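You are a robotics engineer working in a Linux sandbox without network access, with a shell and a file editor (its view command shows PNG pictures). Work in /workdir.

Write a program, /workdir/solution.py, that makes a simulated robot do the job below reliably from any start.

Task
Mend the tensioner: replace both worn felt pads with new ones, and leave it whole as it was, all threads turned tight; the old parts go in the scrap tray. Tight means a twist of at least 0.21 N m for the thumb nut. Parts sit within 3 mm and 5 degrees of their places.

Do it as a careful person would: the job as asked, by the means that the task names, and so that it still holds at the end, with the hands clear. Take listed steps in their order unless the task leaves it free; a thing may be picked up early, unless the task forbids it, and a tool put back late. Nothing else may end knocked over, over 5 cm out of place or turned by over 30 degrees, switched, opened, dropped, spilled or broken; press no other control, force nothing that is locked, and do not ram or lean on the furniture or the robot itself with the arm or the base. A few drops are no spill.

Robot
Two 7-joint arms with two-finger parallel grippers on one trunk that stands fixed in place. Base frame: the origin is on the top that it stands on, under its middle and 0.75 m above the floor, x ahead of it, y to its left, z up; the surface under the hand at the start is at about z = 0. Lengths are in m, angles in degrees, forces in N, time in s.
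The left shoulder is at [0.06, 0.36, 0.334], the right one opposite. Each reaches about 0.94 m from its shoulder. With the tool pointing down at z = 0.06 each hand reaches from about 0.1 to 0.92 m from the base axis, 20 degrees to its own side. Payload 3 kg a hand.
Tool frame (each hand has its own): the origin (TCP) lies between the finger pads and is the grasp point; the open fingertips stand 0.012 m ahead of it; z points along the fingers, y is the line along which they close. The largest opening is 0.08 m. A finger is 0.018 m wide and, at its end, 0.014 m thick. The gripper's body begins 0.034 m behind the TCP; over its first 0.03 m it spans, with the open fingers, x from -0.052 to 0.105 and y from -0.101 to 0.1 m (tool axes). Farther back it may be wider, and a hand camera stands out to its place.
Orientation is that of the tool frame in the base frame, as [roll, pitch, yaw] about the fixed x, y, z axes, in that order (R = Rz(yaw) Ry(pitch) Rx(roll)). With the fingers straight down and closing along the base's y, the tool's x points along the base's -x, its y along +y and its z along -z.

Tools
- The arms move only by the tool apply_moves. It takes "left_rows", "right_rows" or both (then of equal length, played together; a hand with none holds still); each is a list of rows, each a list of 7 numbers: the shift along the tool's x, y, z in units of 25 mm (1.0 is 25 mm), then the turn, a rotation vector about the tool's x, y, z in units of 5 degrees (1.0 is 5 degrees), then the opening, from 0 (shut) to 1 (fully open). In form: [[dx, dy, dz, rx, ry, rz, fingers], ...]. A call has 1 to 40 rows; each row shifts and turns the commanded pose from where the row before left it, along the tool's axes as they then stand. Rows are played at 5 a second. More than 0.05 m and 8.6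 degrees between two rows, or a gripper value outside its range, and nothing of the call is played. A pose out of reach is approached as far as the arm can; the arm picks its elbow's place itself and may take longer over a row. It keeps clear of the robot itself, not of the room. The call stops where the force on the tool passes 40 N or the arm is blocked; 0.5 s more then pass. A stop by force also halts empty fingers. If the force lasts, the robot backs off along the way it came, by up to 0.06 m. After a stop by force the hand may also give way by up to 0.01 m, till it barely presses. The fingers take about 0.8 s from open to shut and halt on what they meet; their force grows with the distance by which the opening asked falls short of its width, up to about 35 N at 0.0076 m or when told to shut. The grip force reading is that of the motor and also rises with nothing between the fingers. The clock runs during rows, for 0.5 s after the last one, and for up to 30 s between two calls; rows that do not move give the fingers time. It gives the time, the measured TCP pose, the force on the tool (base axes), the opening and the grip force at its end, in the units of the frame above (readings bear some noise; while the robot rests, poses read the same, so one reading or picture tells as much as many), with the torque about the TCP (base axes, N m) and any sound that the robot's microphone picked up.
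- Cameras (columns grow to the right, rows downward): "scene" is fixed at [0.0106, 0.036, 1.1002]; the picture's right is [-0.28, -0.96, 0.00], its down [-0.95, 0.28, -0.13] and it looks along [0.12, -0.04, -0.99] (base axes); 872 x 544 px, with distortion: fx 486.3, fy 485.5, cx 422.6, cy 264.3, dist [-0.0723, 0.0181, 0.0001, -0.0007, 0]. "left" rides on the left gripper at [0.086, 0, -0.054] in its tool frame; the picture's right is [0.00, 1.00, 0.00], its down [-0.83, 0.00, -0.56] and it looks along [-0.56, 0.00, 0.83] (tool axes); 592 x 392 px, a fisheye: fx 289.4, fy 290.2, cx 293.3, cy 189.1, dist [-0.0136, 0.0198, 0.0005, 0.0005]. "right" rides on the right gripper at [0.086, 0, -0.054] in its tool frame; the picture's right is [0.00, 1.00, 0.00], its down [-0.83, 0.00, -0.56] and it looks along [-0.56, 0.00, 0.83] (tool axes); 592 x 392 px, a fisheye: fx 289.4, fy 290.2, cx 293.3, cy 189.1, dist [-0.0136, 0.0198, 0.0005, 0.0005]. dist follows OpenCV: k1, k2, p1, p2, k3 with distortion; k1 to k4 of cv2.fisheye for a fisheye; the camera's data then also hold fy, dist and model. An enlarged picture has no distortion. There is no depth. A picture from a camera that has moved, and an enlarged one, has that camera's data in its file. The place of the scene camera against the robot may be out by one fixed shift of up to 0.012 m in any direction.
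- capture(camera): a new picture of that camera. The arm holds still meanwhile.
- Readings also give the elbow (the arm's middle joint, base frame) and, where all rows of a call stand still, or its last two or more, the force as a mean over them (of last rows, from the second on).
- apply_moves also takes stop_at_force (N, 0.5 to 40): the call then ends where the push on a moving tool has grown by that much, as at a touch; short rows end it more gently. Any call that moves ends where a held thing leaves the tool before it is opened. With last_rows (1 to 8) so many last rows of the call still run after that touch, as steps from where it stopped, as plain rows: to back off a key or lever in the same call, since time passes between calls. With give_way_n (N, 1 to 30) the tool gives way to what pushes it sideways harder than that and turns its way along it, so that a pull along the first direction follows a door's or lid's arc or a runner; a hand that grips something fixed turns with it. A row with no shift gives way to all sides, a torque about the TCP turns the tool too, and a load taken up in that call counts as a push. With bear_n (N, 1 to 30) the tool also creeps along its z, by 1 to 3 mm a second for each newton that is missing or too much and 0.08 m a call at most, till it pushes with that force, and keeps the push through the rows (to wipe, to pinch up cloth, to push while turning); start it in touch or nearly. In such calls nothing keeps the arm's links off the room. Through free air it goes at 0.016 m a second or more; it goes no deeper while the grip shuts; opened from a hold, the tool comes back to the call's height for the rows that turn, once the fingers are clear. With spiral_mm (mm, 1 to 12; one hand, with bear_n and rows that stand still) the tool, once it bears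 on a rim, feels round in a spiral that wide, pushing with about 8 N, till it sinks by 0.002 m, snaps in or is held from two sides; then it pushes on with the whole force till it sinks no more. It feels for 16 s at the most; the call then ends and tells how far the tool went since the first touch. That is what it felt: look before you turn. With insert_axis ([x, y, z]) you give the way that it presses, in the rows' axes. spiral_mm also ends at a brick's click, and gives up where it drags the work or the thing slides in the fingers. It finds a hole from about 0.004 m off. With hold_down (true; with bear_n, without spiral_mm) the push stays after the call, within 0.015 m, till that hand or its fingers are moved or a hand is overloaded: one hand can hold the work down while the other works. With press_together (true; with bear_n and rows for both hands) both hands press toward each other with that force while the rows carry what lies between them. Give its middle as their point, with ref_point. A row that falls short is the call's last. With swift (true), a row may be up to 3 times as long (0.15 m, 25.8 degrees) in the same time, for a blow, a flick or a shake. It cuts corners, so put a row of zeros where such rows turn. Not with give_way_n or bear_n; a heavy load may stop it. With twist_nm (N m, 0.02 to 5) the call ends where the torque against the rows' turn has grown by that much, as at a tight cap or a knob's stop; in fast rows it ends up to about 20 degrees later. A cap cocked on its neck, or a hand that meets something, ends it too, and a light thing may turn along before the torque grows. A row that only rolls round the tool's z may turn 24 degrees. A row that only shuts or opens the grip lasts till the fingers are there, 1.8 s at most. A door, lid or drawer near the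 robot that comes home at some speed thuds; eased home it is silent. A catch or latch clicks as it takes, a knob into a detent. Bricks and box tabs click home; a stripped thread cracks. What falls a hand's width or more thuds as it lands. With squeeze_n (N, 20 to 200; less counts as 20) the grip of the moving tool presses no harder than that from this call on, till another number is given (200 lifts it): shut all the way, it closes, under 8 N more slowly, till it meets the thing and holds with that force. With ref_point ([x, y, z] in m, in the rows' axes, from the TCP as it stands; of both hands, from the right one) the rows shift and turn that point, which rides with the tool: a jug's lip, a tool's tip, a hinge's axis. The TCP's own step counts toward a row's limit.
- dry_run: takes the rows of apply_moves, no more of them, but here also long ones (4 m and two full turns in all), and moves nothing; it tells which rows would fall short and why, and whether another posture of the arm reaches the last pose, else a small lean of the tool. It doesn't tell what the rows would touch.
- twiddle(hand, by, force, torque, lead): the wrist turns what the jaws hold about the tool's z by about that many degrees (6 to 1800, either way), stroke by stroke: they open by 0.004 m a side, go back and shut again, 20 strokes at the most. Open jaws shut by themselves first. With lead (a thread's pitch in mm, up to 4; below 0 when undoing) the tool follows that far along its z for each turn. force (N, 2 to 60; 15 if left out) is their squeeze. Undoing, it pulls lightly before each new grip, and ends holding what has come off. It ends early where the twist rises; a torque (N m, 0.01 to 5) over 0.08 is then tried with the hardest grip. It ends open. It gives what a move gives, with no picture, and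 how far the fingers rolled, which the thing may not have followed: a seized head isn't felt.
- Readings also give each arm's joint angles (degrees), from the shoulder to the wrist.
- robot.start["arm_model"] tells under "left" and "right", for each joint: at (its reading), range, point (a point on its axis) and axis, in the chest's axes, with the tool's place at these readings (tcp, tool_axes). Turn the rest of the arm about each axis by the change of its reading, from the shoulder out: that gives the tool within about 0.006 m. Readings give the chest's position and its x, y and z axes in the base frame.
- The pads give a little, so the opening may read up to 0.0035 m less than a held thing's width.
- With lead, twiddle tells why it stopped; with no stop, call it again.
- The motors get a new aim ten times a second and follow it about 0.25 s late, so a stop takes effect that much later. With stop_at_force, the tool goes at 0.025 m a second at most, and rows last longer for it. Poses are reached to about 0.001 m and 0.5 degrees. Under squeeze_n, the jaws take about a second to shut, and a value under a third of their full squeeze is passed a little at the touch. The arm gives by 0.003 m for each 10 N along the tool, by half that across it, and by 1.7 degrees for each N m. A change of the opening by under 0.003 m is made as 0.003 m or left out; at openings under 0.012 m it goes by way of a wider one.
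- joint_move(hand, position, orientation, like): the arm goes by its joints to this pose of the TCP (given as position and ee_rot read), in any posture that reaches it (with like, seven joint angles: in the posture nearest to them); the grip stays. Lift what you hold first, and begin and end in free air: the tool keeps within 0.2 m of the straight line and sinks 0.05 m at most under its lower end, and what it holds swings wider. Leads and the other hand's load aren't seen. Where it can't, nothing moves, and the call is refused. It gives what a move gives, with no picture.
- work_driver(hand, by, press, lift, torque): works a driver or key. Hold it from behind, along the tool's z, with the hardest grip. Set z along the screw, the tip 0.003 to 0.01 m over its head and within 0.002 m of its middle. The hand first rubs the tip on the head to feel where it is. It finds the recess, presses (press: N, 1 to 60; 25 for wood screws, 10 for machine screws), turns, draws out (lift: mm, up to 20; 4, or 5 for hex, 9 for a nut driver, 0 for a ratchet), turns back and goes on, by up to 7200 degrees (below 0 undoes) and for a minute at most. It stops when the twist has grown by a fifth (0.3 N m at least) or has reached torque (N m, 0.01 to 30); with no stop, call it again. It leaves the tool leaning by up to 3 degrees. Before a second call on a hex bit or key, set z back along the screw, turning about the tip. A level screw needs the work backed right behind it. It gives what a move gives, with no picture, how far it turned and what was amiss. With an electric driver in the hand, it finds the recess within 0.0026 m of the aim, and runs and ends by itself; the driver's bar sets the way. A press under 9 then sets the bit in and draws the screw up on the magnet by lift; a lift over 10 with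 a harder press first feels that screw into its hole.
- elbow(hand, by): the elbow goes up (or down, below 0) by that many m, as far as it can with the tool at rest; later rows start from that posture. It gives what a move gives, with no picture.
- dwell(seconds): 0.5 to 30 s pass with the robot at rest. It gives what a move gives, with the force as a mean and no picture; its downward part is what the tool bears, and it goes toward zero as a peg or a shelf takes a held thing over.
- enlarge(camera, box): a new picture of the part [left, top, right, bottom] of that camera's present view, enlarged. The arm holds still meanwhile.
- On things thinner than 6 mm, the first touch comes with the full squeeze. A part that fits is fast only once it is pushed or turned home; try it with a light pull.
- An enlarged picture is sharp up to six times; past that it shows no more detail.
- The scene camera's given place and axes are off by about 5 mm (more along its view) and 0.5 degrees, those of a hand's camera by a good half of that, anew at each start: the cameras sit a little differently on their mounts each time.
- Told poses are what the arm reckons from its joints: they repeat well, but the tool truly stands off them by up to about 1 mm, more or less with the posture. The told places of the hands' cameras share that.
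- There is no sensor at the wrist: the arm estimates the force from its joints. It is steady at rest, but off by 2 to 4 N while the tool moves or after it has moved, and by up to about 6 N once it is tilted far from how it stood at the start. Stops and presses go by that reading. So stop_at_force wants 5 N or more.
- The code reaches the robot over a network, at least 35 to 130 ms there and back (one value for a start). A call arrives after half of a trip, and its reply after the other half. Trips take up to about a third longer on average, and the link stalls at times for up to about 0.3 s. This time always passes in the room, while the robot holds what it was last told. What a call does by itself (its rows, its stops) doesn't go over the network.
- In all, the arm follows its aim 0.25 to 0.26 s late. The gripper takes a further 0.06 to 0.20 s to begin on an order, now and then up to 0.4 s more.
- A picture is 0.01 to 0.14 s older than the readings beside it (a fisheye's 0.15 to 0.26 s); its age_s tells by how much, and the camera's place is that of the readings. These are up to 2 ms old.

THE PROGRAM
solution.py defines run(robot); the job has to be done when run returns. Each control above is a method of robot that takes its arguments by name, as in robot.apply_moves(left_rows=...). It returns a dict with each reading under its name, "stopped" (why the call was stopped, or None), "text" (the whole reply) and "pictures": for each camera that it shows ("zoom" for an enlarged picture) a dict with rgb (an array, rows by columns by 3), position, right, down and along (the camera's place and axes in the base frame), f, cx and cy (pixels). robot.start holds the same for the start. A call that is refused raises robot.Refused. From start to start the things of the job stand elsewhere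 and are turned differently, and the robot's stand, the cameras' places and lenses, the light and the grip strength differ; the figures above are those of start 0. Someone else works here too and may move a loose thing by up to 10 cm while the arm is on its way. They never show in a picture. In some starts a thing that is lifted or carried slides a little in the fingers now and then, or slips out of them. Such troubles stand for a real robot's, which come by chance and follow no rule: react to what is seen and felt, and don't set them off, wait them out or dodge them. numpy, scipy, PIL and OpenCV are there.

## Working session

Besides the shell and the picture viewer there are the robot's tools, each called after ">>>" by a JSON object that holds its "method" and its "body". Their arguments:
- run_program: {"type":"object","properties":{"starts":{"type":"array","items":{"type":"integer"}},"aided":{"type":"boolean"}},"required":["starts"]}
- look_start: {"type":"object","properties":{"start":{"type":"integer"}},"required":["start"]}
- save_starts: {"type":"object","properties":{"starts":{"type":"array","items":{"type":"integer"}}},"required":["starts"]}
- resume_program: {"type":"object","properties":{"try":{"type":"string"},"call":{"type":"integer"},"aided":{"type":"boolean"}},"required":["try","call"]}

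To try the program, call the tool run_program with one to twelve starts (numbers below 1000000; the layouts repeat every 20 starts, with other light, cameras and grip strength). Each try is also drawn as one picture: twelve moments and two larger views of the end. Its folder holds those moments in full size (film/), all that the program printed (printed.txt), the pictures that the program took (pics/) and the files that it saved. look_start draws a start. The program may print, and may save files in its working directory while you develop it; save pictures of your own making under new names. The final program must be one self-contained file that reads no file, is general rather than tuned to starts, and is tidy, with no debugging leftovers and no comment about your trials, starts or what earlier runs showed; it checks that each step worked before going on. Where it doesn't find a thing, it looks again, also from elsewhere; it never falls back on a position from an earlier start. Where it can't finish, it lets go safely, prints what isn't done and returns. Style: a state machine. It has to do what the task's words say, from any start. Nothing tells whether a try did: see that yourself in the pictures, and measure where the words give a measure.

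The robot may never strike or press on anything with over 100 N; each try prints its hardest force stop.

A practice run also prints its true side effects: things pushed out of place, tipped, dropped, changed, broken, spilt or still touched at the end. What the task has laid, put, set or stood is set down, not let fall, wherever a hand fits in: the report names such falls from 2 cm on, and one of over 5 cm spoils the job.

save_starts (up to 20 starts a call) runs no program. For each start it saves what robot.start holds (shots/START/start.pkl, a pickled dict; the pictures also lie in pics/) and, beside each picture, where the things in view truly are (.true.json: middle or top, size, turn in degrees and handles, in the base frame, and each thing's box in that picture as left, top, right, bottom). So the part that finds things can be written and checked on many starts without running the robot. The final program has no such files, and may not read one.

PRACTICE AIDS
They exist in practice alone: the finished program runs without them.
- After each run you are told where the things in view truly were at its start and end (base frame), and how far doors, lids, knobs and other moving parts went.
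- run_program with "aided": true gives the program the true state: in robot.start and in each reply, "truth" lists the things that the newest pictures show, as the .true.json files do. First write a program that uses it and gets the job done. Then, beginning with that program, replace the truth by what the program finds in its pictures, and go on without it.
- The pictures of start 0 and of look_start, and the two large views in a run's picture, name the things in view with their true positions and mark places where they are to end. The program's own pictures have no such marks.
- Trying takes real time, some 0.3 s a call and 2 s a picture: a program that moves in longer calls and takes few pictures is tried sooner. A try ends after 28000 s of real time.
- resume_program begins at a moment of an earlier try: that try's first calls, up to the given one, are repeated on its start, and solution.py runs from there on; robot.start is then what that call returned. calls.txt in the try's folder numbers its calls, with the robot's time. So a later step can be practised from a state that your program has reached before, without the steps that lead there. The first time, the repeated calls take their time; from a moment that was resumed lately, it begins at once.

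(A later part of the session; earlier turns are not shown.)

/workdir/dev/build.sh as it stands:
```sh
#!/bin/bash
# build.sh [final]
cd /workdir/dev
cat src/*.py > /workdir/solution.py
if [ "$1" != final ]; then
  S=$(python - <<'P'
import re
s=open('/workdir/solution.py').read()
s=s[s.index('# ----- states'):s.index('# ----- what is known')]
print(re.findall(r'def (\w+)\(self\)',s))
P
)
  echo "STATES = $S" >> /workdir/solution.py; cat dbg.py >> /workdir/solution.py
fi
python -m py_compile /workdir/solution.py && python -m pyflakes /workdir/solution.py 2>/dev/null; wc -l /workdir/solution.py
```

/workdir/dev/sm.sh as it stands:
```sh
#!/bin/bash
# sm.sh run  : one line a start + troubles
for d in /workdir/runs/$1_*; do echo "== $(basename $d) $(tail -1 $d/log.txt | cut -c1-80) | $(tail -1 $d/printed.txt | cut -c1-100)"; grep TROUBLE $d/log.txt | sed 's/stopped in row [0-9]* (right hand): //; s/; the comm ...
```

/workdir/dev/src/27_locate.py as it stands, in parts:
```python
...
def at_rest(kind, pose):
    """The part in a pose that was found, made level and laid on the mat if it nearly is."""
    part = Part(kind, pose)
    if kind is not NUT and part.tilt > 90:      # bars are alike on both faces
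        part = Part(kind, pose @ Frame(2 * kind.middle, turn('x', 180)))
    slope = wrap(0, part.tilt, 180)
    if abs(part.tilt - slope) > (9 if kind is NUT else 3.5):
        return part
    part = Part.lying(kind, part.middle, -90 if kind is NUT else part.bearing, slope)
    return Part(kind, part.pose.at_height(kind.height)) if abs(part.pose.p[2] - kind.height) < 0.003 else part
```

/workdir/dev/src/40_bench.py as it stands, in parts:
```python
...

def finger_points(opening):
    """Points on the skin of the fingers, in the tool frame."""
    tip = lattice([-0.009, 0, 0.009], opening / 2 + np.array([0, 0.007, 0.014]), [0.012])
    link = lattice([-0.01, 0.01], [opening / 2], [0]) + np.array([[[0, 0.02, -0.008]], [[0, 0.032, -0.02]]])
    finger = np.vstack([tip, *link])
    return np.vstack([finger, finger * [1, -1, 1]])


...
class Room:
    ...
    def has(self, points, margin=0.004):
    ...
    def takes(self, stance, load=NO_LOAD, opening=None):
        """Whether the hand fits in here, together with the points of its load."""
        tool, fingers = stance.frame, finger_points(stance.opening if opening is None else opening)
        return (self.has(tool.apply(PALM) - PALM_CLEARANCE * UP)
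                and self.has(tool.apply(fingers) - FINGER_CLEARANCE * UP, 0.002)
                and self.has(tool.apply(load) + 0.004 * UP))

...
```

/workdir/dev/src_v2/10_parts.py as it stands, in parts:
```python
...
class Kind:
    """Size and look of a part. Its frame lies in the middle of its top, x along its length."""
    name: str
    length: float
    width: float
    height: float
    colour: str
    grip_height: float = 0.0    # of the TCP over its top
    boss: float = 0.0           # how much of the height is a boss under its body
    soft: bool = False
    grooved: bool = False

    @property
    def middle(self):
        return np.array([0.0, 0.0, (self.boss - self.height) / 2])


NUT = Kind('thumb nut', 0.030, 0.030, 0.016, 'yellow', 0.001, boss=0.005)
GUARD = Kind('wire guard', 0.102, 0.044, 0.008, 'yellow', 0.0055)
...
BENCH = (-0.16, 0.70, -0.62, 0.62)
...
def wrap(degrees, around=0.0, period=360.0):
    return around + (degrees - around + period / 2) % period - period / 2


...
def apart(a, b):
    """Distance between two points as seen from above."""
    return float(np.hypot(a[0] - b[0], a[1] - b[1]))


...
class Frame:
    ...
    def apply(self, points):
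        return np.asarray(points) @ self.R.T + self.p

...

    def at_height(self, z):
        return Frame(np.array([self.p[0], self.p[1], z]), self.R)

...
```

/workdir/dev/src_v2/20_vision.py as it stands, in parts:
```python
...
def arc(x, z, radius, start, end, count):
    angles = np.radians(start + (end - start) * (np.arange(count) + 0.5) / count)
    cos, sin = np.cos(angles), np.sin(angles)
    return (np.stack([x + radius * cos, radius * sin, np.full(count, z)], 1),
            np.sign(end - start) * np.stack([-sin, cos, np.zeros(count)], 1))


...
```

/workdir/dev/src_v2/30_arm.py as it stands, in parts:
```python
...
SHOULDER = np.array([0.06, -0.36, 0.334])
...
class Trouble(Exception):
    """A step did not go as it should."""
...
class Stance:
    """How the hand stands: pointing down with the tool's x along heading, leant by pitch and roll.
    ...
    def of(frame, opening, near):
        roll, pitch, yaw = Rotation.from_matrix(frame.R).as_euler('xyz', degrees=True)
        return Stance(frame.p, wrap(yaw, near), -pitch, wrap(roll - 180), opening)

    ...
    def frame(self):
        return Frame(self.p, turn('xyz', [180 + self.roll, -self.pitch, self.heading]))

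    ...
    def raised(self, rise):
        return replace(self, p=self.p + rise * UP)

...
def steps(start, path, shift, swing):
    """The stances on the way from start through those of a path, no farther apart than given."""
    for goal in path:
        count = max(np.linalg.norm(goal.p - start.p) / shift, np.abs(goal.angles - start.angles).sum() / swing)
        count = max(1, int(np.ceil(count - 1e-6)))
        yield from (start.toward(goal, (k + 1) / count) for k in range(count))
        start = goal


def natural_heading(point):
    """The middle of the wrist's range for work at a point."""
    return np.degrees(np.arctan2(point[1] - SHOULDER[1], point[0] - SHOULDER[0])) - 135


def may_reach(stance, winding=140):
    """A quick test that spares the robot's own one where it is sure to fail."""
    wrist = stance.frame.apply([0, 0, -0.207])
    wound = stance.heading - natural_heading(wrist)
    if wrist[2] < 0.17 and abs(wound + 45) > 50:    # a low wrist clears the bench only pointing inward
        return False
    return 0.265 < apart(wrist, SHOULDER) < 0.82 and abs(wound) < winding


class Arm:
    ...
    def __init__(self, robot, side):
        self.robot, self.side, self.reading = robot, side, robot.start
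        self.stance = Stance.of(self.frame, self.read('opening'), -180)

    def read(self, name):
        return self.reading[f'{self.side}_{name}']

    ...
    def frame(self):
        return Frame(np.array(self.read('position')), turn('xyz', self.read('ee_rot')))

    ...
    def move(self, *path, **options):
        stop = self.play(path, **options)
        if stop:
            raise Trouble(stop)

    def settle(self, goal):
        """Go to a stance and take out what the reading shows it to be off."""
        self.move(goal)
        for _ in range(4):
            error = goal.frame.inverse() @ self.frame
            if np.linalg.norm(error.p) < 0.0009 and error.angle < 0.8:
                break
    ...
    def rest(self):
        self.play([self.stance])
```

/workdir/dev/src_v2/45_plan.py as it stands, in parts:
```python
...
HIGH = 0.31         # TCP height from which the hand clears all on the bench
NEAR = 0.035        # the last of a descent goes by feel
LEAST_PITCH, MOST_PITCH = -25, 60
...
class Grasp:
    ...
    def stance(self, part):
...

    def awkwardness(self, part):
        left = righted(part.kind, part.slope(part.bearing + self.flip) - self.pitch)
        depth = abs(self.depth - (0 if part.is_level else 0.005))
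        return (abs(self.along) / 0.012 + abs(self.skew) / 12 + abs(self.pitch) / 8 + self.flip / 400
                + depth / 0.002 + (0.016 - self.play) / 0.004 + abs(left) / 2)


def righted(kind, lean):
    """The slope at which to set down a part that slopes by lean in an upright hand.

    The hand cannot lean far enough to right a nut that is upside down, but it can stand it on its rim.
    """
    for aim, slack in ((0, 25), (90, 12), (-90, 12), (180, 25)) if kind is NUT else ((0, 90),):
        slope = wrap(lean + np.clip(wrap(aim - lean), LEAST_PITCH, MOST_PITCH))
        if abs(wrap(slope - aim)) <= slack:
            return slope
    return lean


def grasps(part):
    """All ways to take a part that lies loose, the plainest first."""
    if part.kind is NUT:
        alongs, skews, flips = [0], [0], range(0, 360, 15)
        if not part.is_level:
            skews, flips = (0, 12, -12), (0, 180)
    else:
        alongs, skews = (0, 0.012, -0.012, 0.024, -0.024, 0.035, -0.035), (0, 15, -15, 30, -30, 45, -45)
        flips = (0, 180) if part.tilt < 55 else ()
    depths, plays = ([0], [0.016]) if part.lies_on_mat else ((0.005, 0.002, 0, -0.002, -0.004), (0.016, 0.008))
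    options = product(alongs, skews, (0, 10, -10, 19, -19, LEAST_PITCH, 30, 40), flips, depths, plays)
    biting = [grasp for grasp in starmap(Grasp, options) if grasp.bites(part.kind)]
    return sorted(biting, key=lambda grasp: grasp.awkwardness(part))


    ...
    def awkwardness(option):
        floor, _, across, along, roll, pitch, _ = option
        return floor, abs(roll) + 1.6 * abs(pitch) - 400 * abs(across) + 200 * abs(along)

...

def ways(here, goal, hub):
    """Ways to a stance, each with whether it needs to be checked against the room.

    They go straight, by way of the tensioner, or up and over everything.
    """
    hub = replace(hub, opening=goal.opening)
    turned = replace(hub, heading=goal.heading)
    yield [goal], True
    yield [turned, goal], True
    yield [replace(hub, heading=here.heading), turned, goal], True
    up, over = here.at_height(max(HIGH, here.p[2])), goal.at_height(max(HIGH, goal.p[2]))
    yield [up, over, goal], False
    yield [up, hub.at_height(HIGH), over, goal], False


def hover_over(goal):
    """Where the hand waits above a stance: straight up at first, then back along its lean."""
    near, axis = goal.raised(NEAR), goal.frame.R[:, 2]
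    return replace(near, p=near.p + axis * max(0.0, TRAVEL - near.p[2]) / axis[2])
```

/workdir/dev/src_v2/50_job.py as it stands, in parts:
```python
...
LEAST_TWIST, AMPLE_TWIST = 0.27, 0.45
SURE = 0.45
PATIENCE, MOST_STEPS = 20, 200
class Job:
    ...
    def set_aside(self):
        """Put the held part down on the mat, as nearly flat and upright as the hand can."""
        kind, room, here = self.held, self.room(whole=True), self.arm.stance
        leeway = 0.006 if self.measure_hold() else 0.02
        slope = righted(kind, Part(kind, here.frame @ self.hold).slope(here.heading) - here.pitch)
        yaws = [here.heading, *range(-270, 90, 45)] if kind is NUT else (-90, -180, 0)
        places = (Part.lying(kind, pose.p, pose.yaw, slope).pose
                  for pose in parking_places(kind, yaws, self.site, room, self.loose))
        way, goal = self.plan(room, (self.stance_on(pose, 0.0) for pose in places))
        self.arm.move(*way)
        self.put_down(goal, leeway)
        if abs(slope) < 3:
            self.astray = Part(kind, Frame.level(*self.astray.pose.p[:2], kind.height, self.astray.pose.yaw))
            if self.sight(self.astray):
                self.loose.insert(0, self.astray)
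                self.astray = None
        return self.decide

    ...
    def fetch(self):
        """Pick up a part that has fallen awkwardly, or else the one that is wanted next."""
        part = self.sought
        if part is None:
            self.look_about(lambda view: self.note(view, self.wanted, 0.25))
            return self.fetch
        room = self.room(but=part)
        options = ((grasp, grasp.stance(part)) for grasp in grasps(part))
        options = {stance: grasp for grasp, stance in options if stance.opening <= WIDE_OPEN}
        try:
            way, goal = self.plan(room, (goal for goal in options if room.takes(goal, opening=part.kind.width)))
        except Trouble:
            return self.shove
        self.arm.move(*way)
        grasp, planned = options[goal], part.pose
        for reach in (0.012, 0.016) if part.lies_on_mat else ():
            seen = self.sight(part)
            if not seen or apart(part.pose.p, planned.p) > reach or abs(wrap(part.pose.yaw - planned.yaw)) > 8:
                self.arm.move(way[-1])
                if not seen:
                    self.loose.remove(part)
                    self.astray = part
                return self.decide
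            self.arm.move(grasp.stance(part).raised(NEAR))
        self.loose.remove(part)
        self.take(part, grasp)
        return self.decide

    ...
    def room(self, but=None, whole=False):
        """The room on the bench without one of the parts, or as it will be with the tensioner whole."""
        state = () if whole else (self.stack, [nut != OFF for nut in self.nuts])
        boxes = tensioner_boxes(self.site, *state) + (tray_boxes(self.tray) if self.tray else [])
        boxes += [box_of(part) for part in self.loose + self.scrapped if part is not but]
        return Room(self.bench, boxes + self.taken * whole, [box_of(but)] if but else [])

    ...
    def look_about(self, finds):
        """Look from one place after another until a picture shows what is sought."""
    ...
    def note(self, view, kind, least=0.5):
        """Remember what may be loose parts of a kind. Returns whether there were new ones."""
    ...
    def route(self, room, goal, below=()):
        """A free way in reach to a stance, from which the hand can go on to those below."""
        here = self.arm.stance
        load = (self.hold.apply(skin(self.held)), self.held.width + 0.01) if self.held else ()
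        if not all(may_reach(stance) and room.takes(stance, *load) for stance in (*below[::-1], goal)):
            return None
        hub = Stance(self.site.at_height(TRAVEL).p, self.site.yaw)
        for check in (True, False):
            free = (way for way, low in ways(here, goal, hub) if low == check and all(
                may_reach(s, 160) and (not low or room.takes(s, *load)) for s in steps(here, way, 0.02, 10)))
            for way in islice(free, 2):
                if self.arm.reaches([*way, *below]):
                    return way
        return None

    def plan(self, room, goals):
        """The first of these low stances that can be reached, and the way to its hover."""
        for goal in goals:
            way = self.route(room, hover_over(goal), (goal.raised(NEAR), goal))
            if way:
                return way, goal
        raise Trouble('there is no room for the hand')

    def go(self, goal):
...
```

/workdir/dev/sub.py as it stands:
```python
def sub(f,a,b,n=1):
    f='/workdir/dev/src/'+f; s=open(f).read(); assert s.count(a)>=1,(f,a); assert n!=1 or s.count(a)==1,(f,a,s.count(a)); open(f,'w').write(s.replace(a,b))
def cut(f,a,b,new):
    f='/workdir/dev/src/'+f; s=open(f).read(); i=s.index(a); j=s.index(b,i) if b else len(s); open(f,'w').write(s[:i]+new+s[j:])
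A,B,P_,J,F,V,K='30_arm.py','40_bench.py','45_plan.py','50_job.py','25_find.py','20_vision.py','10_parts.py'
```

View /tmp/a.png

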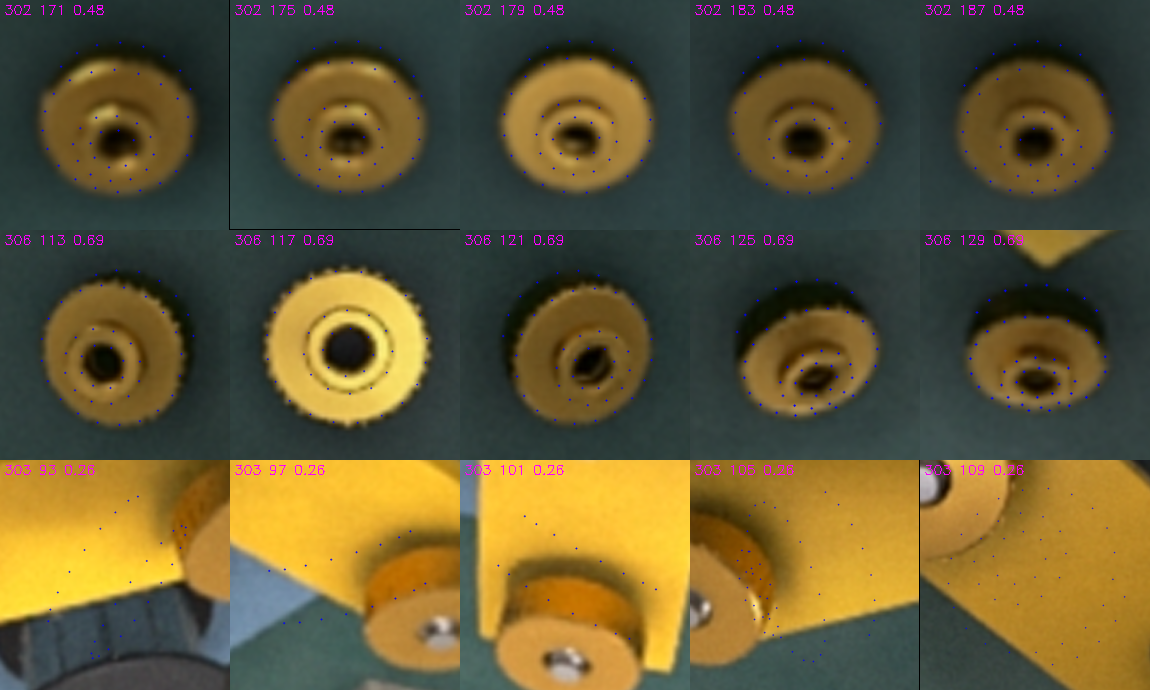

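```bash
cd /workdir/dev/src; python - <<'P'
exec(open('../sub.py').read())
L='27_locate.py'
sub(L,"> (9 if kind is NUT else 3.5)","> (12 if kind is NUT else 3.5)")
sub(J,"SURE = 0.45","SURE = 0.38")
# wall
sub(A,'''def may_reach(stance, winding=140):
    """A quick test that spares the robot's own one where it is sure to fail."""
    wrist = stance.frame.apply([0, 0, -0.207])
    wound = stance.heading - natural_heading(wrist)
    if wrist[2] < 0.17 and abs(wound + 45) > 50:    # a low wrist clears the bench only pointing inward
        return False
    return 0.265 < apart(wrist, SHOULDER) < 0.82 and abs(wound) < winding
''','''def may_reach(stance, winding=140):
    """A quick test that keeps the wrist off the wall, and spares the robot's own where it is sure to fail."""
    wrist = stance.wrist
    wound = stance.heading - natural_heading(wrist)
    if wrist[2] < 0.17 and abs(wound + 45) > 50:    # a low wrist clears the bench only pointing inward
        return False
    return wrist[0] < BENCH[1] - 0.1 and 0.265 < apart(wrist, SHOULDER) < 0.82 and abs(wound) < winding
''')
sub(A,'''    def at_height(self, z):
        return replace(self, p=np.array''','''    @property
    def wrist(self):
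        return self.frame.apply([0, 0, -0.207])

    def at_height(self, z):
        return replace(self, p=np.array''')
# balks
sub(A,'''        self.stance = Stance.of(self.frame, self.read('opening'), -180)
''','''        self.stance = Stance.of(self.frame, self.read('opening'), -180)
        self.balks = []     # stances that it did not get to
''')
sub(A,'''        if stop:
            raise Trouble(stop)

    def settle''','''        if stop:
            self.balks += [path[-1]] * ('left the tool' not in stop)
            raise Trouble(stop)

    def balked_at(self, stance):
        return any(apart(stance.p, balk.p) < 0.04 and np.abs(stance.angles - balk.angles).sum() < 5
                   for balk in self.balks)

    def settle''')
sub(J,'''        for goal in goals:
            way = self.route(room, hover_over(goal), (goal.raised(NEAR), goal))
            if way:
                return way, goal
''','''        for goal in goals:
            hover, near = hover_over(goal), goal.raised(NEAR)
            if not (self.arm.balked_at(hover) or self.arm.balked_at(near)):
                if way := self.route(room, hover, (near, goal)):
                    return way, goal
''')
# pure rolls
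sub(A,'''    for goal in path:
        count = max(np.linalg.norm(goal.p - start.p) / shift, np.abs(goal.angles - start.angles).sum() / swing)
''','''    for goal in path:
        count = max(np.linalg.norm(goal.p - start.p) / shift, np.abs(goal.angles - start.angles).sum() / swing)
''')
# low wrist
sub(B,'''        tool, fingers = stance.frame, finger_points(stance.opening if opening is None else opening)
''','''        tool, fingers = stance.frame, finger_points(stance.opening if opening is None else opening)
        if stance.wrist[2] < 0.18 and not self.has(stance.wrist + ROUND_WRIST):
            return False
''')
sub(B,'''

def finger_points''','''ROUND_WRIST = np.vstack([arc(0, -0.06, radius, 0, 360, 24)[0] for radius in (0.05, 0.1, 0.15)])


def finger_points''')
# ways
cut(P_,"def ways(","def hover_over",'''def ways(here, goal, hub):
    """Ways to a stance, each with whether it needs to be checked against the room.

    They go straight, by way of the tensioner, or up and over everything. The hand rather does not
    turn over the tensioner, where whatever slips out would hit an edge.
    """
    if min(apart(here.p, hub.p), apart(goal.p, hub.p)) < 0.06 < apart(here.p, goal.p) - 0.02:
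        outer = max(here, goal, key=lambda stance: apart(stance.p, hub.p))
        yield [replace(here, p=outer.p), replace(goal, p=outer.p), goal], True
    hub = replace(hub, opening=goal.opening)
    turned = replace(hub, heading=goal.heading)
    yield [goal], True
    yield [turned, goal], True
    yield [replace(hub, heading=here.heading), turned, goal], True
    up, over = here.at_height(max(HIGH, here.p[2])), goal.at_height(max(HIGH, goal.p[2]))
    yield [up, over, goal], False
    yield [up, hub.at_height(HIGH), over, goal], False


''')
sub(J,"for way in islice(free, 2):","for way in islice(free, 3):")
# righting
cut(P_,"    def awkwardness(self, part):","def grasps(",'''    def awkwardness(self, part):
        set_down, at_last = righted(part.kind, part.slope(part.bearing + self.flip) - self.pitch)
        depth = abs(self.depth - (0 if part.is_level else 0.005))
        return (abs(self.along) / 0.012 + abs(self.skew) / 12 + abs(self.pitch) / 8 + self.flip / 400
                + depth / 0.002 + (0.016 - self.play) / 0.004 + abs(at_last) / 2 + abs(wrap(set_down - at_last)) / 7)


def righted(kind, lean):
    """The slope at which to set down a part that slopes by lean in an upright hand, and that at which it will rest.

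    The hand cannot lean far enough to right a nut that is upside down, but it can stand it on its rim.
    """
    for aim, slack in ((0, 25), (90, 12), (-90, 12), (180, 25)) if kind is NUT else ((0, 90),):
        slope = wrap(lean + np.clip(wrap(aim - lean), LEAST_PITCH, MOST_PITCH))
        if abs(wrap(slope - aim)) <= slack:
            return slope, aim
    return lean, 180


''')
sub(J,"        slope = righted(kind,","        slope, _ = righted(kind,")
# a nut seen from afar is looked at closely
sub(J,'''            self.look_about(lambda view: self.note(view, self.wanted, 0.25))
            return self.fetch
''','''            self.look_about(lambda view: self.note(view, self.wanted, 0.25))
            if self.wanted is NUT:      # which may lie upside down
                self.astray = self.loose.pop()
            return self.decide
''')
P
cd ..; ./build.sh; cat t_plan.py | head -40
```

```text
1870 /workdir/solution.py
exec(open('/workdir/dev/ov.py').read().split("if __name__")[0])
def check(run,site,pad,gs):
    S=load('/workdir/runs/'+run); b=Bench(); b.heights=S['heights']; site=Frame.level(*site,.064,-90); part=Part(NEW_PAD,Frame.level(*pad[:2],.01,pad[2]))
    room=Room(b,tensioner_boxes(site),[box_of(part)])
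    for o in gs:
        g=Grasp(*o).stance(part); out=[]
        for s in (g,g.raised(NEAR),hover_over(g)):
            P=s.frame.apply(PALM)-.004*UP; F=s.frame.apply(finger_points(s.opening))+.003*UP
            bad=lambda X,L:[(L[i]*1000).round().astype(int).tolist() for i in np.where(X[:,2]<room.heights[b.cells(X)])[0]][:3]
            out.append((may_reach(s),round(P[:,2].min(),3),bad(P,PALM),bad(F,finger_points(s.opening))))
        print(o,'h%.0f nat%.0f op%.3f'%(g.heading,natural_heading(g.frame.apply([0,0,-.207])),g.opening),out)
check('022_start0',(.287,.08),(.059,.227,-160),[(.035,45,-10,0),(.035,45,-19,0),(.024,45,-19,0)])
```

```bash
cd /workdir/dev/src; python - <<'P'
exec(open('../sub.py').read())
sub(P_,'''    if min(apart(here.p, hub.p), apart(goal.p, hub.p)) < 0.06 < apart(here.p, goal.p) - 0.02:
        outer = max(here, goal, key=lambda stance: apart(stance.p, hub.p))
        yield [replace(here, p=outer.p), replace(goal, p=outer.p), goal], True
''','''    inner, outer = sorted((here.p, goal.p), key=lambda point: apart(point, hub.p))
    if apart(inner, hub.p) < 0.06 < apart(outer, hub.p):
        yield [replace(here, p=outer), replace(goal, p=outer), goal], True
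''')
P
cd ..; ./build.sh
```

```text
1870 /workdir/solution.py
```

>>> {"method": "run_program", "body": {"starts": [400,401,402,403,404,405,406,407], "aided": true}}

```text
start 400: the program ran to its end; ended at 1190 s after 2387 calls; force stops 0; side effects: none; picture: runs/026_start400/film.png
truly, at the start (base frame, m): felt pad middle [0.059, 0.227, 0.005], turned -160.0 degrees; felt pad middle [0.285, 0.264, 0.005], turned -146.0 degrees; pressure plate middle [0.287, 0.08, 0.052], turned -90.0 degrees; wire guard middle [0.287, 0.08, 0.06], turned -90.0 degrees; thumb nut middle [0.287, 0.112, 0.072], turned -90.0 degrees; thumb nut middle [0.287, 0.048, 0.072], turned -90.0 degrees; worn felt pad middle [0.287, 0.08, 0.033], turned -90.0 degrees; worn felt pad middle [0.287, 0.08, 0.043], turned -90.0 degrees; scrap tray top [0.307, -0.21, 0.004], turned -90.0 degrees; leaflet middle [0.542, 0.116, 0.133], turned -90.0 degrees; stock carton middle [0.647, -0.44, 0.05], turned -87.0 degrees; scrap tray middle [0.307, -0.21, 0.014], turned -90.0 degrees
truly, at the end (base frame, m): felt pad middle [0.059, 0.227, 0.005], turned -160.0 degrees; felt pad middle [0.288, 0.08, 0.033], turned -90.0 degrees; pressure plate middle [0.449, 0.102, 0.018], turned -90.0 degrees; wire guard middle [0.12, 0.104, 0.004], turned -90.0 degrees; thumb nut middle [0.224, -0.047, 0.008], turned 121.0 degrees; thumb nut middle [0.192, 0.136, 0.008], turned 77.0 degrees; worn felt pad middle [0.308, -0.237, 0.009], turned 180.0 degrees; worn felt pad middle [0.307, -0.186, 0.009], turned 0.0 degrees; scrap tray top [0.307, -0.21, 0.004], turned -90.0 degrees
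Not finished. On the studs: new pad; thumb nuts: off and off; worn pads in the tray: 2 of 2.

start 401: the program ran to its end; ended at 1657 s after 1179 calls; force stops 0; side effects: none; picture: runs/026_start401/film.png
truly, at the start (base frame, m): felt pad middle [0.374, 0.242, 0.005], turned 108.0 degrees; felt pad middle [0.207, 0.12, 0.005], turned -106.0 degrees; pressure plate middle [0.287, -0.02, 0.052], turned -90.0 degrees; wire guard middle [0.287, -0.02, 0.06], turned -90.0 degrees; thumb nut middle [0.287, 0.012, 0.072], turned -90.0 degrees; thumb nut middle [0.287, -0.052, 0.072], turned -90.0 degrees; worn felt pad middle [0.287, -0.02, 0.033], turned -90.0 degrees; worn felt pad middle [0.287, -0.02, 0.043], turned -90.0 degrees; scrap tray top [0.307, -0.31, 0.004], turned -90.0 degrees; leaflet middle [0.566, 0.032, 0.133], turned -87.0 degrees; scrap tray middle [0.307, -0.31, 0.014], turned -90.0 degrees
truly, at the end (base frame, m): felt pad middle [0.287, -0.02, 0.043], turned 90.0 degrees; felt pad middle [0.287, -0.019, 0.033], turned -90.0 degrees; pressure plate middle [0.287, -0.02, 0.052], turned -90.0 degrees; wire guard middle [0.287, -0.02, 0.06], turned -90.0 degrees; thumb nut middle [0.21, 0.105, 0.008], turned 73.0 degrees; thumb nut middle [0.194, -0.045, 0.008], turned 76.0 degrees; worn felt pad middle [0.33, -0.31, 0.017], turned 90.0 degrees; worn felt pad middle [0.319, -0.287, 0.009], turned 180.0 degrees; scrap tray top [0.307, -0.31, 0.004], turned -90.0 degrees; leaflet middle [0.566, 0.032, 0.133], turned -87.0 degrees
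Not finished. On the studs: new pad, new pad, pressure plate, wire guard; thumb nuts: off and off; worn pads in the tray: 2 of 2.

start 402: the program ran to its end; ended at 802 s after 504 calls; force stops 0; side effects: none; picture: runs/026_start402/film.png
truly, at the start (base frame, m): felt pad middle [0.188, 0.248, 0.005], turned -31.0 degrees; felt pad middle [0.382, 0.24, 0.005], turned 130.0 degrees; wire guard middle [0.287, 0.08, 0.06], turned -90.0 degrees; thumb nut middle [0.287, 0.112, 0.072], turned -90.0 degrees; thumb nut middle [0.287, 0.048, 0.072], turned -90.0 degrees; worn felt pad middle [0.287, 0.08, 0.033], turned -90.0 degrees; worn felt pad middle [0.287, 0.08, 0.043], turned -90.0 degrees; scrap tray top [0.307, -0.21, 0.004], turned -90.0 degrees; leaflet middle [0.54, 0.002, 0.133], turned -88.0 degrees; stock carton middle [0.647, -0.44, 0.05], turned -87.0 degrees
truly, at the end (base frame, m): felt pad middle [0.287, 0.08, 0.033], turned -90.0 degrees; felt pad middle [0.286, 0.079, 0.043], turned -90.0 degrees; wire guard middle [0.287, 0.08, 0.06], turned -90.0 degrees; thumb nut middle [0.287, 0.048, 0.072], turned -111.0 degrees; thumb nut middle [0.287, 0.112, 0.072], turned -115.0 degrees; worn felt pad middle [0.306, -0.235, 0.009], turned 180.0 degrees; worn felt pad middle [0.307, -0.185, 0.009], turned 0.0 degrees; scrap tray top [0.307, -0.21, 0.004], turned -90.0 degrees; scrap tray middle [0.307, -0.21, 0.014], turned -90.0 degrees; leaflet middle [0.54, 0.002, 0.133], turned -88.0 degrees
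A thumb nut is tight, at 0.47 N m.
A thumb nut is tight, at 0.45 N m.
The tensioner is mended.

start 403: the program ran to its end; ended at 915 s after 559 calls; force stops 0; side effects: none; picture: runs/026_start403/film.png
truly, at the start (base frame, m): felt pad middle [0.119, 0.167, 0.005], turned -85.0 degrees; felt pad middle [0.403, 0.153, 0.005], turned -73.0 degrees; pressure plate middle [0.287, -0.02, 0.052], turned -90.0 degrees; wire guard middle [0.287, -0.02, 0.06], turned -90.0 degrees; thumb nut middle [0.287, 0.012, 0.072], turned -90.0 degrees; thumb nut middle [0.287, -0.052, 0.072], turned -90.0 degrees; worn felt pad middle [0.287, -0.02, 0.033], turned -90.0 degrees; worn felt pad middle [0.287, -0.02, 0.043], turned -90.0 degrees; scrap tray top [0.307, -0.31, 0.004], turned -90.0 degrees; leaflet middle [0.589, -0.108, 0.133], turned -80.0 degrees; scrap tray middle [0.307, -0.31, 0.014], turned -90.0 degrees; stock carton middle [0.647, -0.54, 0.05], turned -87.0 degrees
truly, at the end (base frame, m): felt pad middle [0.287, -0.02, 0.033], turned -90.0 degrees; wire guard middle [0.286, -0.02, 0.06], turned -90.0 degrees; thumb nut middle [0.287, -0.052, 0.072], turned -127.0 degrees; thumb nut middle [0.287, 0.012, 0.072], turned 151.0 degrees; worn felt pad middle [0.33, -0.309, 0.017], turned 90.0 degrees; worn felt pad middle [0.32, -0.286, 0.009], turned -180.0 degrees; scrap tray top [0.307, -0.31, 0.004], turned -90.0 degrees; leaflet middle [0.589, -0.108, 0.133], turned -80.0 degrees; scrap tray middle [0.307, -0.31, 0.014], turned -90.0 degrees
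A thumb nut is tight, at 0.45 N m.
A thumb nut is tight, at 0.50 N m.
The tensioner is mended.

start 404: the program ran to its end; ended at 921 s after 581 calls; force stops 10, the hardest at 46 N; side effects: none; picture: runs/026_start404/film.png
truly, at the start (base frame, m): felt pad middle [0.093, 0.159, 0.005], turned -30.0 degrees; felt pad middle [0.304, 0.292, 0.005], turned -30.0 degrees; pressure plate middle [0.237, 0.13, 0.052], turned -90.0 degrees; wire guard middle [0.237, 0.13, 0.06], turned -90.0 degrees; thumb nut middle [0.237, 0.162, 0.072], turned -90.0 degrees; thumb nut middle [0.237, 0.098, 0.072], turned -90.0 degrees; worn felt pad middle [0.237, 0.13, 0.033], turned -90.0 degrees; worn felt pad middle [0.237, 0.13, 0.043], turned -90.0 degrees; scrap tray top [0.257, -0.16, 0.004], turned -90.0 degrees; leaflet middle [0.533, 0.029, 0.133], turned -84.0 degrees
truly, at the end (base frame, m): felt pad middle [0.237, 0.13, 0.033], turned -90.0 degrees; felt pad middle [0.237, 0.13, 0.043], turned -90.0 degrees; pressure plate middle [0.237, 0.131, 0.052], turned -90.0 degrees; wire guard middle [0.237, 0.13, 0.06], turned -90.0 degrees; thumb nut middle [0.237, 0.098, 0.072], turned -112.0 degrees; thumb nut middle [0.237, 0.162, 0.072], turned -115.0 degrees; worn felt pad middle [0.279, -0.16, 0.017], turned -90.0 degrees; worn felt pad middle [0.257, -0.137, 0.009], turned 0.0 degrees; scrap tray top [0.257, -0.16, 0.004], turned -90.0 degrees; scrap tray middle [0.257, -0.16, 0.014], turned -90.0 degrees; leaflet middle [0.533, 0.029, 0.133], turned -84.0 degrees; stock carton middle [0.597, -0.39, 0.05], turned -87.0 degrees
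A thumb nut is tight, at 0.58 N m.
A thumb nut is tight, at 0.45 N m.
The tensioner is mended.

start 405: the program ran to its end; ended at 851 s after 509 calls; force stops 0; side effects: none; picture: runs/026_start405/film.png
truly, at the start (base frame, m): felt pad middle [0.12, 0.102, 0.005], turned 104.0 degrees; felt pad middle [0.292, 0.202, 0.005], turned 26.0 degrees; pressure plate middle [0.287, 0.03, 0.052], turned -90.0 degrees; wire guard middle [0.287, 0.03, 0.06], turned -90.0 degrees; thumb nut middle [0.287, 0.062, 0.072], turned -90.0 degrees; thumb nut middle [0.287, -0.002, 0.072], turned -90.0 degrees; worn felt pad middle [0.287, 0.03, 0.033], turned -90.0 degrees; worn felt pad middle [0.287, 0.03, 0.043], turned -90.0 degrees; scrap tray top [0.307, -0.26, 0.004], turned -90.0 degrees; leaflet middle [0.537, -0.101, 0.133], turned -103.0 degrees; stock carton middle [0.647, -0.49, 0.05], turned -87.0 degrees; scrap tray middle [0.307, -0.26, 0.014], turned -90.0 degrees
truly, at the end (base frame, m): felt pad middle [0.287, 0.029, 0.033], turned 90.0 degrees; felt pad middle [0.287, 0.03, 0.043], turned 90.0 degrees; wire guard middle [0.287, 0.03, 0.06], turned -90.0 degrees; thumb nut middle [0.287, -0.002, 0.072], turned -107.0 degrees; thumb nut middle [0.287, 0.062, 0.072], turned -115.0 degrees; worn felt pad middle [0.283, -0.253, 0.018], turned -90.0 degrees; worn felt pad middle [0.308, -0.235, 0.009], turned 180.0 degrees; scrap tray top [0.307, -0.26, 0.004], turned -90.0 degrees; leaflet middle [0.537, -0.101, 0.133], turned -103.0 degrees; scrap tray middle [0.307, -0.26, 0.014], turned -90.0 degrees
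A thumb nut is tight, at 0.46 N m.
A thumb nut is tight, at 0.37 N m.
The tensioner is mended.

start 406: the program ran to its end; ended at 859 s after 565 calls; force stops 0; side effects: none; picture: runs/026_start406/film.png
truly, at the start (base frame, m): felt pad middle [0.383, 0.369, 0.005], turned -66.0 degrees; felt pad middle [0.163, 0.22, 0.005], turned 10.0 degrees; pressure plate middle [0.287, 0.18, 0.052], turned -90.0 degrees; wire guard middle [0.287, 0.18, 0.06], turned -90.0 degrees; thumb nut middle [0.287, 0.212, 0.072], turned -90.0 degrees; thumb nut middle [0.287, 0.148, 0.072], turned -90.0 degrees; worn felt pad middle [0.287, 0.18, 0.033], turned -90.0 degrees; worn felt pad middle [0.287, 0.18, 0.043], turned -90.0 degrees; scrap tray top [0.307, -0.11, 0.004], turned -90.0 degrees; leaflet middle [0.56, 0.287, 0.133], turned -91.0 degrees; scrap tray middle [0.307, -0.11, 0.014], turned -90.0 degrees
truly, at the end (base frame, m): felt pad middle [0.287, 0.181, 0.033], turned 90.0 degrees; felt pad middle [0.288, 0.18, 0.043], turned 90.0 degrees; pressure plate middle [0.287, 0.18, 0.052], turned -90.0 degrees; wire guard middle [0.287, 0.18, 0.06], turned -90.0 degrees; thumb nut middle [0.287, 0.148, 0.072], turned -111.0 degrees; thumb nut middle [0.287, 0.212, 0.072], turned -115.0 degrees; worn felt pad middle [0.308, -0.13, 0.009], turned 0.0 degrees; worn felt pad middle [0.308, -0.085, 0.009], turned -1.0 degrees; scrap tray top [0.307, -0.11, 0.004], turned -90.0 degrees; scrap tray middle [0.307, -0.11, 0.014], turned -90.0 degrees; stock carton middle [0.647, -0.34, 0.05], turned -87.0 degrees
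A thumb nut is tight, at 0.59 N m.
A thumb nut is tight, at 0.45 N m.
The tensioner is mended.

start 407: the program ran to its end; ended at 1539 s after 4683 calls; force stops 5, the hardest at 40 N; side effects: none; picture: runs/026_start407/film.png
truly, at the start (base frame, m): felt pad middle [0.122, 0.163, 0.005], turned 136.0 degrees; felt pad middle [0.304, 0.252, 0.005], turned -143.0 degrees; wire guard middle [0.237, 0.08, 0.06], turned -90.0 degrees; thumb nut middle [0.237, 0.112, 0.072], turned -90.0 degrees; thumb nut middle [0.237, 0.048, 0.072], turned -90.0 degrees; worn felt pad middle [0.237, 0.08, 0.033], turned -90.0 degrees; scrap tray top [0.257, -0.21, 0.004], turned -90.0 degrees; leaflet middle [0.499, 0.137, 0.133], turned -91.0 degrees; stock carton middle [0.597, -0.44, 0.05], turned -87.0 degrees
truly, at the end (base frame, m): felt pad middle [0.122, 0.163, 0.005], turned 136.0 degrees; felt pad middle [0.304, 0.252, 0.005], turned -143.0 degrees; pressure plate middle [0.48, -0.226, 0.004], turned -90.0 degrees; wire guard middle [0.39, -0.225, 0.004], turned -90.0 degrees; thumb nut middle [0.163, -0.032, 0.008], turned 121.0 degrees; thumb nut middle [0.254, -0.08, 0.008], turned 166.0 degrees; worn felt pad middle [0.267, -0.22, 0.009], turned 0.0 degrees; worn felt pad middle [0.269, -0.188, 0.009], turned 0.0 degrees; scrap tray top [0.257, -0.21, 0.004], turned -90.0 degrees; scrap tray middle [0.257, -0.21, 0.014], turned -90.0 degrees; stock carton middle [0.597, -0.44, 0.05], turned -87.0 degrees; leaflet middle [0.531, 0.15, 0.133], turned -95.0 degrees
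Not finished. On the studs: nothing; thumb nuts: off and off; worn pads in the tray: 1 of 2.
```

```bash
cd /workdir/dev; ./sm.sh 026 7
```

```text
== 026_start400 END t1190 calls 2387 dry 1727 | Not finished. On the studs: new pad; thumb nuts: off and off; worn pads in the tray: 2 of 2.
set_aside 145 the held thing left the tool
search 169 the pressure plate is not near where it was
discard 260 what is sought is nowhere in sight
discard 342 what is sought is nowhere in sight
shove 500 the hand cannot get at the new pad
shove 576 the hand cannot get at the new pad
shove 785 the hand cannot get at the new pad
== 026_start401 END t1657 calls 1179 dry 120 | Not finished. On the studs: new pad, new pad, pressure plate, wire guard; thumb nuts: off and off; w
== 026_start402 END t802 calls 504 dry 28 | The tensioner is mended.
== 026_start403 END t915 calls 559 dry 40 | The tensioner is mended.
== 026_start404 END t921 calls 581 dry 35 | The tensioner is mended.
survey 7 the force on the tool passed its limit at 40 N (the readings are from after the s
survey 12 the force on the tool passed its limit at 46 N (the readings are from after the 
survey 17 the force on the tool passed its limit at 40 N (the readings are from after the 
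survey 22 the force on the tool passed its limit at 40 N (the readings are from after the 
survey 27 the force on the tool passed its limit at 40 N (the readings are from after the 
survey 32 the force on the tool passed its limit at 40 N (the readings are from after the 
survey 37 the force on the tool passed its limit at 40 N (the readings are from after the 
== 026_start405 END t851 calls 509 dry 28 | The tensioner is mended.
== 026_start406 END t859 calls 565 dry 65 | The tensioner is mended.
== 026_start407 END t1539 calls 4683 dry 4110 | Not finished. On the studs: nothing; thumb nuts: off and off; worn pads in the tray: 1 of 2.
discard 224 the arm fell short
search 232 there is no room to look
shove 1119 there is no room to look
shove 1127 there is no room to look
shove 1135 there is no room to look
shove 1868 there is no room to look
search 1881 there is no room to look
```

```bash
cd /workdir/dev; cat st.sh; head -12 ../runs/026_start404/log.txt | cut -c1-260; grep -n "STATE survey" ../runs/026_start404/log.txt | wc -l; sed -n '56,75p' ../runs/026_start404/log.txt | grep -v truth | cut -c1-200
```

```text
#!/bin/bash
# st.sh run_start from to : log between two calls
awk -v a=$2 -v b=$3 '{ if ($1 ~ /^[0-9]+$/) n=$1; else if ($1=="truth"||$1=="dry") n=$2; if (n>=a && n<=b) print }' /workdir/runs/$1/log.txt | sed "s/'right_rows'/r/; s/'stop_at_force'/sf/; s/the force on the tool changed by as much as was asked.*/TOUCH/; s/, /,/g" | grep -v "${4:-^zzz}" | cut -c1-${5:-200}
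STATE make_room call 0 t0 held None ['worn', 'worn', 'pressure', 'wire'] ['to undo', 'to undo'] [13, 13] loose [] dry 0 cpu0
   1 t2.8 {} [484.9, 11.7, 378.5] [-179.9, 0.0, 180.0] F [0.2, -0.3, 0.1] Mz 0.0 op 0.08 0.0  
   2 t5.8 {} [484.9, 11.7, 378.6] [-180.0, 0.0, 180.0] F [0.2, -0.2, 0.2] Mz 0.0 op 0.08 0.1  
   3 t8.4 {'right_rows': 10} [360.2, -200.2, 419.7] [179.9, -11.8, -134.7] F [0.1, -1.0, -0.5] Mz -0.01 op 0.08 0.2  
STATE survey call 3 t8 held None ['worn', 'worn', 'pressure', 'wire'] ['to undo', 'to undo'] [13, 13] loose [] dry 0 cpu0
   4 t10.2 {'right_rows': 6} [360.4, -200.1, 360.0] [180.0, -11.8, -89.6] F [-0.6, -0.9, -1.2] Mz 0.05 op 0.08 0.0  
   5 t11.0 {'right_rows': 1} [360.4, -200.0, 360.0] [-180.0, -11.8, -89.9] F [-0.6, -1.1, -0.7] Mz 0.04 op 0.08 0.0  
   truth 6 felt[93,159,5]/-30.0/0 felt[304,292,5]/-30.0/0 pres[237,130,52]/-90.0/0 wire[237,130,60]/-90.0/0 thum[237,162,72]/-90.0/0 thum[237,98,72]/-90.0/0 worn[237,130,33]/-90.0/0 worn[237,130,43]/-90.0/0 scra[257,-160,4]/-90.0/0 scra[257,-160,14]/-90.0/0
  see 6 wire guard (625.9 -361.8 64.0|0.0 0.0 -86.7) sup 0.73 r1.81 b0.61 g144 groove1.01
  see 6 wire guard (234.4 129.3 64.0|0.0 0.0 -89.9) sup 1.00 r1.66 b0.31 g123 groove1.03
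   7 t14.0 {'right_rows': 8} [599.3, -328.4, 311.3] [179.8, -12.0, -89.6] F [-2.6, -0.6, 0.6] Mz 0.11 op 0.08 0.1  the force on the tool passed its limit at 40 N (the reading 
TROUBLE survey 7 stopped in row 8 (right hand): the force on the tool passed its limit at 40 N (the readings are from after the stop); the commanded pose is now the measured one
11
   29 t43.0 {'right_rows': 7} [360.3, -199.6, 360.4] [-179.8, -11.9, -90.2] F [0.2, -1.6, -1.1] Mz 0.11 op 0.08 0.1  
   30 t43.8 {'right_rows': 1} [360.7, -199.7, 360.3] [-179.9, -11.9, -90.1] F [0.1, -1.6, -1.1] Mz 0.11 op 0.08 0.0  
  see 31 wire guard (626.5 -362.1 64.0|0.0 0.0 -86.7) sup 0.73 r1.81 b0.61 g150 groove1.00
  see 31 wire guard (234.6 129.1 64.0|0.0 0.0 -90.0) sup 1.00 r1.66 b0.32 g133 groove1.04
   32 t46.7 {'right_rows': 8} [599.1, -328.4, 311.8] [179.7, -11.9, -89.8] F [-2.7, -0.4, -0.1] Mz 0.09 op 0.08 0.1  the force on the tool passed its limit at 40 N (the reading 
TROUBLE survey 32 stopped in row 8 (right hand): the force on the tool passed its limit at 40 N (the readings are from after the stop); the commanded pose is now the measured one
STATE recover call 32 t47 held None ['worn', 'worn', 'pressure', 'wire'] ['to undo', 'to undo'] [13, 13] loose [] dry 0 cpu3
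   33 t47.5 {'right_rows': 1} [599.1, -328.4, 311.8] [179.7, -11.9, -89.8] F [-2.6, -0.4, 0.0] Mz 0.08 op 0.08 0.0  
STATE survey call 33 t48 held None ['worn', 'worn', 'pressure', 'wire'] ['to undo', 'to undo'] [13, 13] loose [] dry 0 cpu3
   34 t49.5 {'right_rows': 7} [361.0, -199.0, 360.9] [-179.8, -12.1, -90.2] F [1.0, -1.0, 0.6] Mz -0.04 op 0.08 0.1  
   35 t50.3 {'right_rows': 1} [361.2, -198.8, 360.9] [-180.0, -12.0, -90.1] F [1.4, -0.3, 0.0] Mz -0.03 op 0.08 0.1  
  see 36 wire guard (626.1 -362.1 64.0|0.0 0.0 -87.0) sup 0.73 r1.81 b0.61 g152 groove1.00
  see 36 wire guard (234.3 129.8 64.0|0.0 0.0 -89.8) sup 1.00 r1.67 b0.32 g133 groove1.03
   37 t53.2 {'right_rows': 8} [599.3, -330.1, 312.5] [-180.0, -12.0, -90.1] F [-2.5, -2.5, 0.7] Mz -0.09 op 0.08 0.0  the force on the tool passed its limit at 40 N (the reading 
TROUBLE survey 37 stopped in row 8 (right hand): the force on the tool passed its limit at 40 N (the readings are from after the stop); the commanded pose is now the measured one
STATE recover call 37 t53 held None ['worn', 'worn', 'pressure', 'wire'] ['to undo', 'to undo'] [13, 13] loose [] dry 0 cpu3
   38 t54.0 {'right_rows': 1} [599.3, -329.6, 312.5] [180.0, -12.0, -90.3] F [-2.1, -2.3, 0.5] Mz -0.14 op 0.08 0.1  
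STATE survey call 38 t54 held None ['worn', 'worn', 'pressure', 'wire'] ['to undo', 'to undo'] [13, 13] loose [] dry 0 cpu3
```

View /workdir/runs/026_start404/film.png

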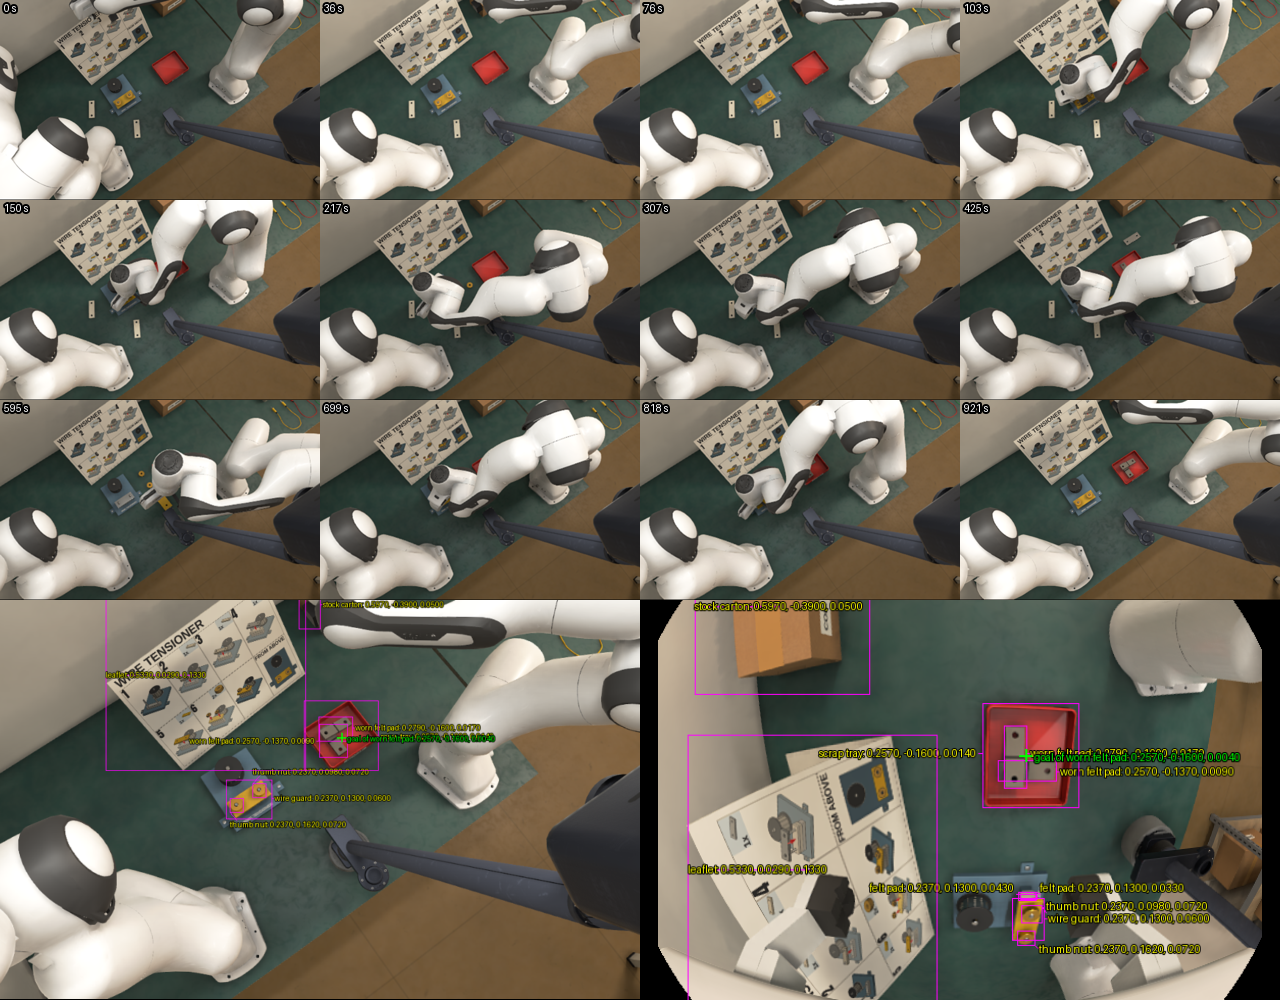

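```bash
cd /workdir/dev; grep "^STATE" ../runs/026_start401/log.txt | awk '{print $2}' | grep -v decide | uniq -c | awk '{printf "%s ", $2}' | cut -c1-700; echo; grep -n "hold" ../runs/026_start401/log.txt | sed -n '14,22p' | cut -c1-120
```

```text
make_room survey measure undo_nut set_aside undo_nut set_aside lift_off set_aside lift_off set_aside lift_off discard lift_off discard fetch fit_part fetch set_aside fetch fit_part fetch fit_part fetch fit_part fetch start_nut set_aside fetch start_nut set_aside fetch start_nut set_aside fetch start_nut set_aside fetch start_nut set_aside fetch start_nut set_aside fetch start_nut set_aside fetch start_nut set_aside fetch start_nut set_aside fetch start_nut set_aside fetch start_nut set_aside fetch start_nut set_aside fetch start_nut set_aside fetch start_nut set_aside fetch start_nut set_aside fetch start_nut set_aside fetch start_nut set_aside fetch start_nut set_aside fetch start_nut set_a

527:  hold False thumb nut (0.0 0.0 -0.0|0.0 0.0 0.0)
532:  hold False thumb nut (0.0 0.0 -0.0|0.0 0.0 0.0)
564:  hold False thumb nut (0.0 0.0 -0.0|0.0 0.0 0.0)
569:  hold False thumb nut (0.0 0.0 -0.0|0.0 0.0 0.0)
601:  hold False thumb nut (0.0 0.0 -0.0|0.0 0.0 0.0)
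606:  hold False thumb nut (0.0 0.0 -0.0|0.0 0.0 0.0)
638:  hold False thumb nut (0.0 0.0 -0.0|0.0 0.0 0.0)
643:  hold False thumb nut (0.0 0.0 -0.0|0.0 0.0 0.0)
675:  hold False thumb nut (0.0 0.0 -0.0|0.0 0.0 0.0)
```

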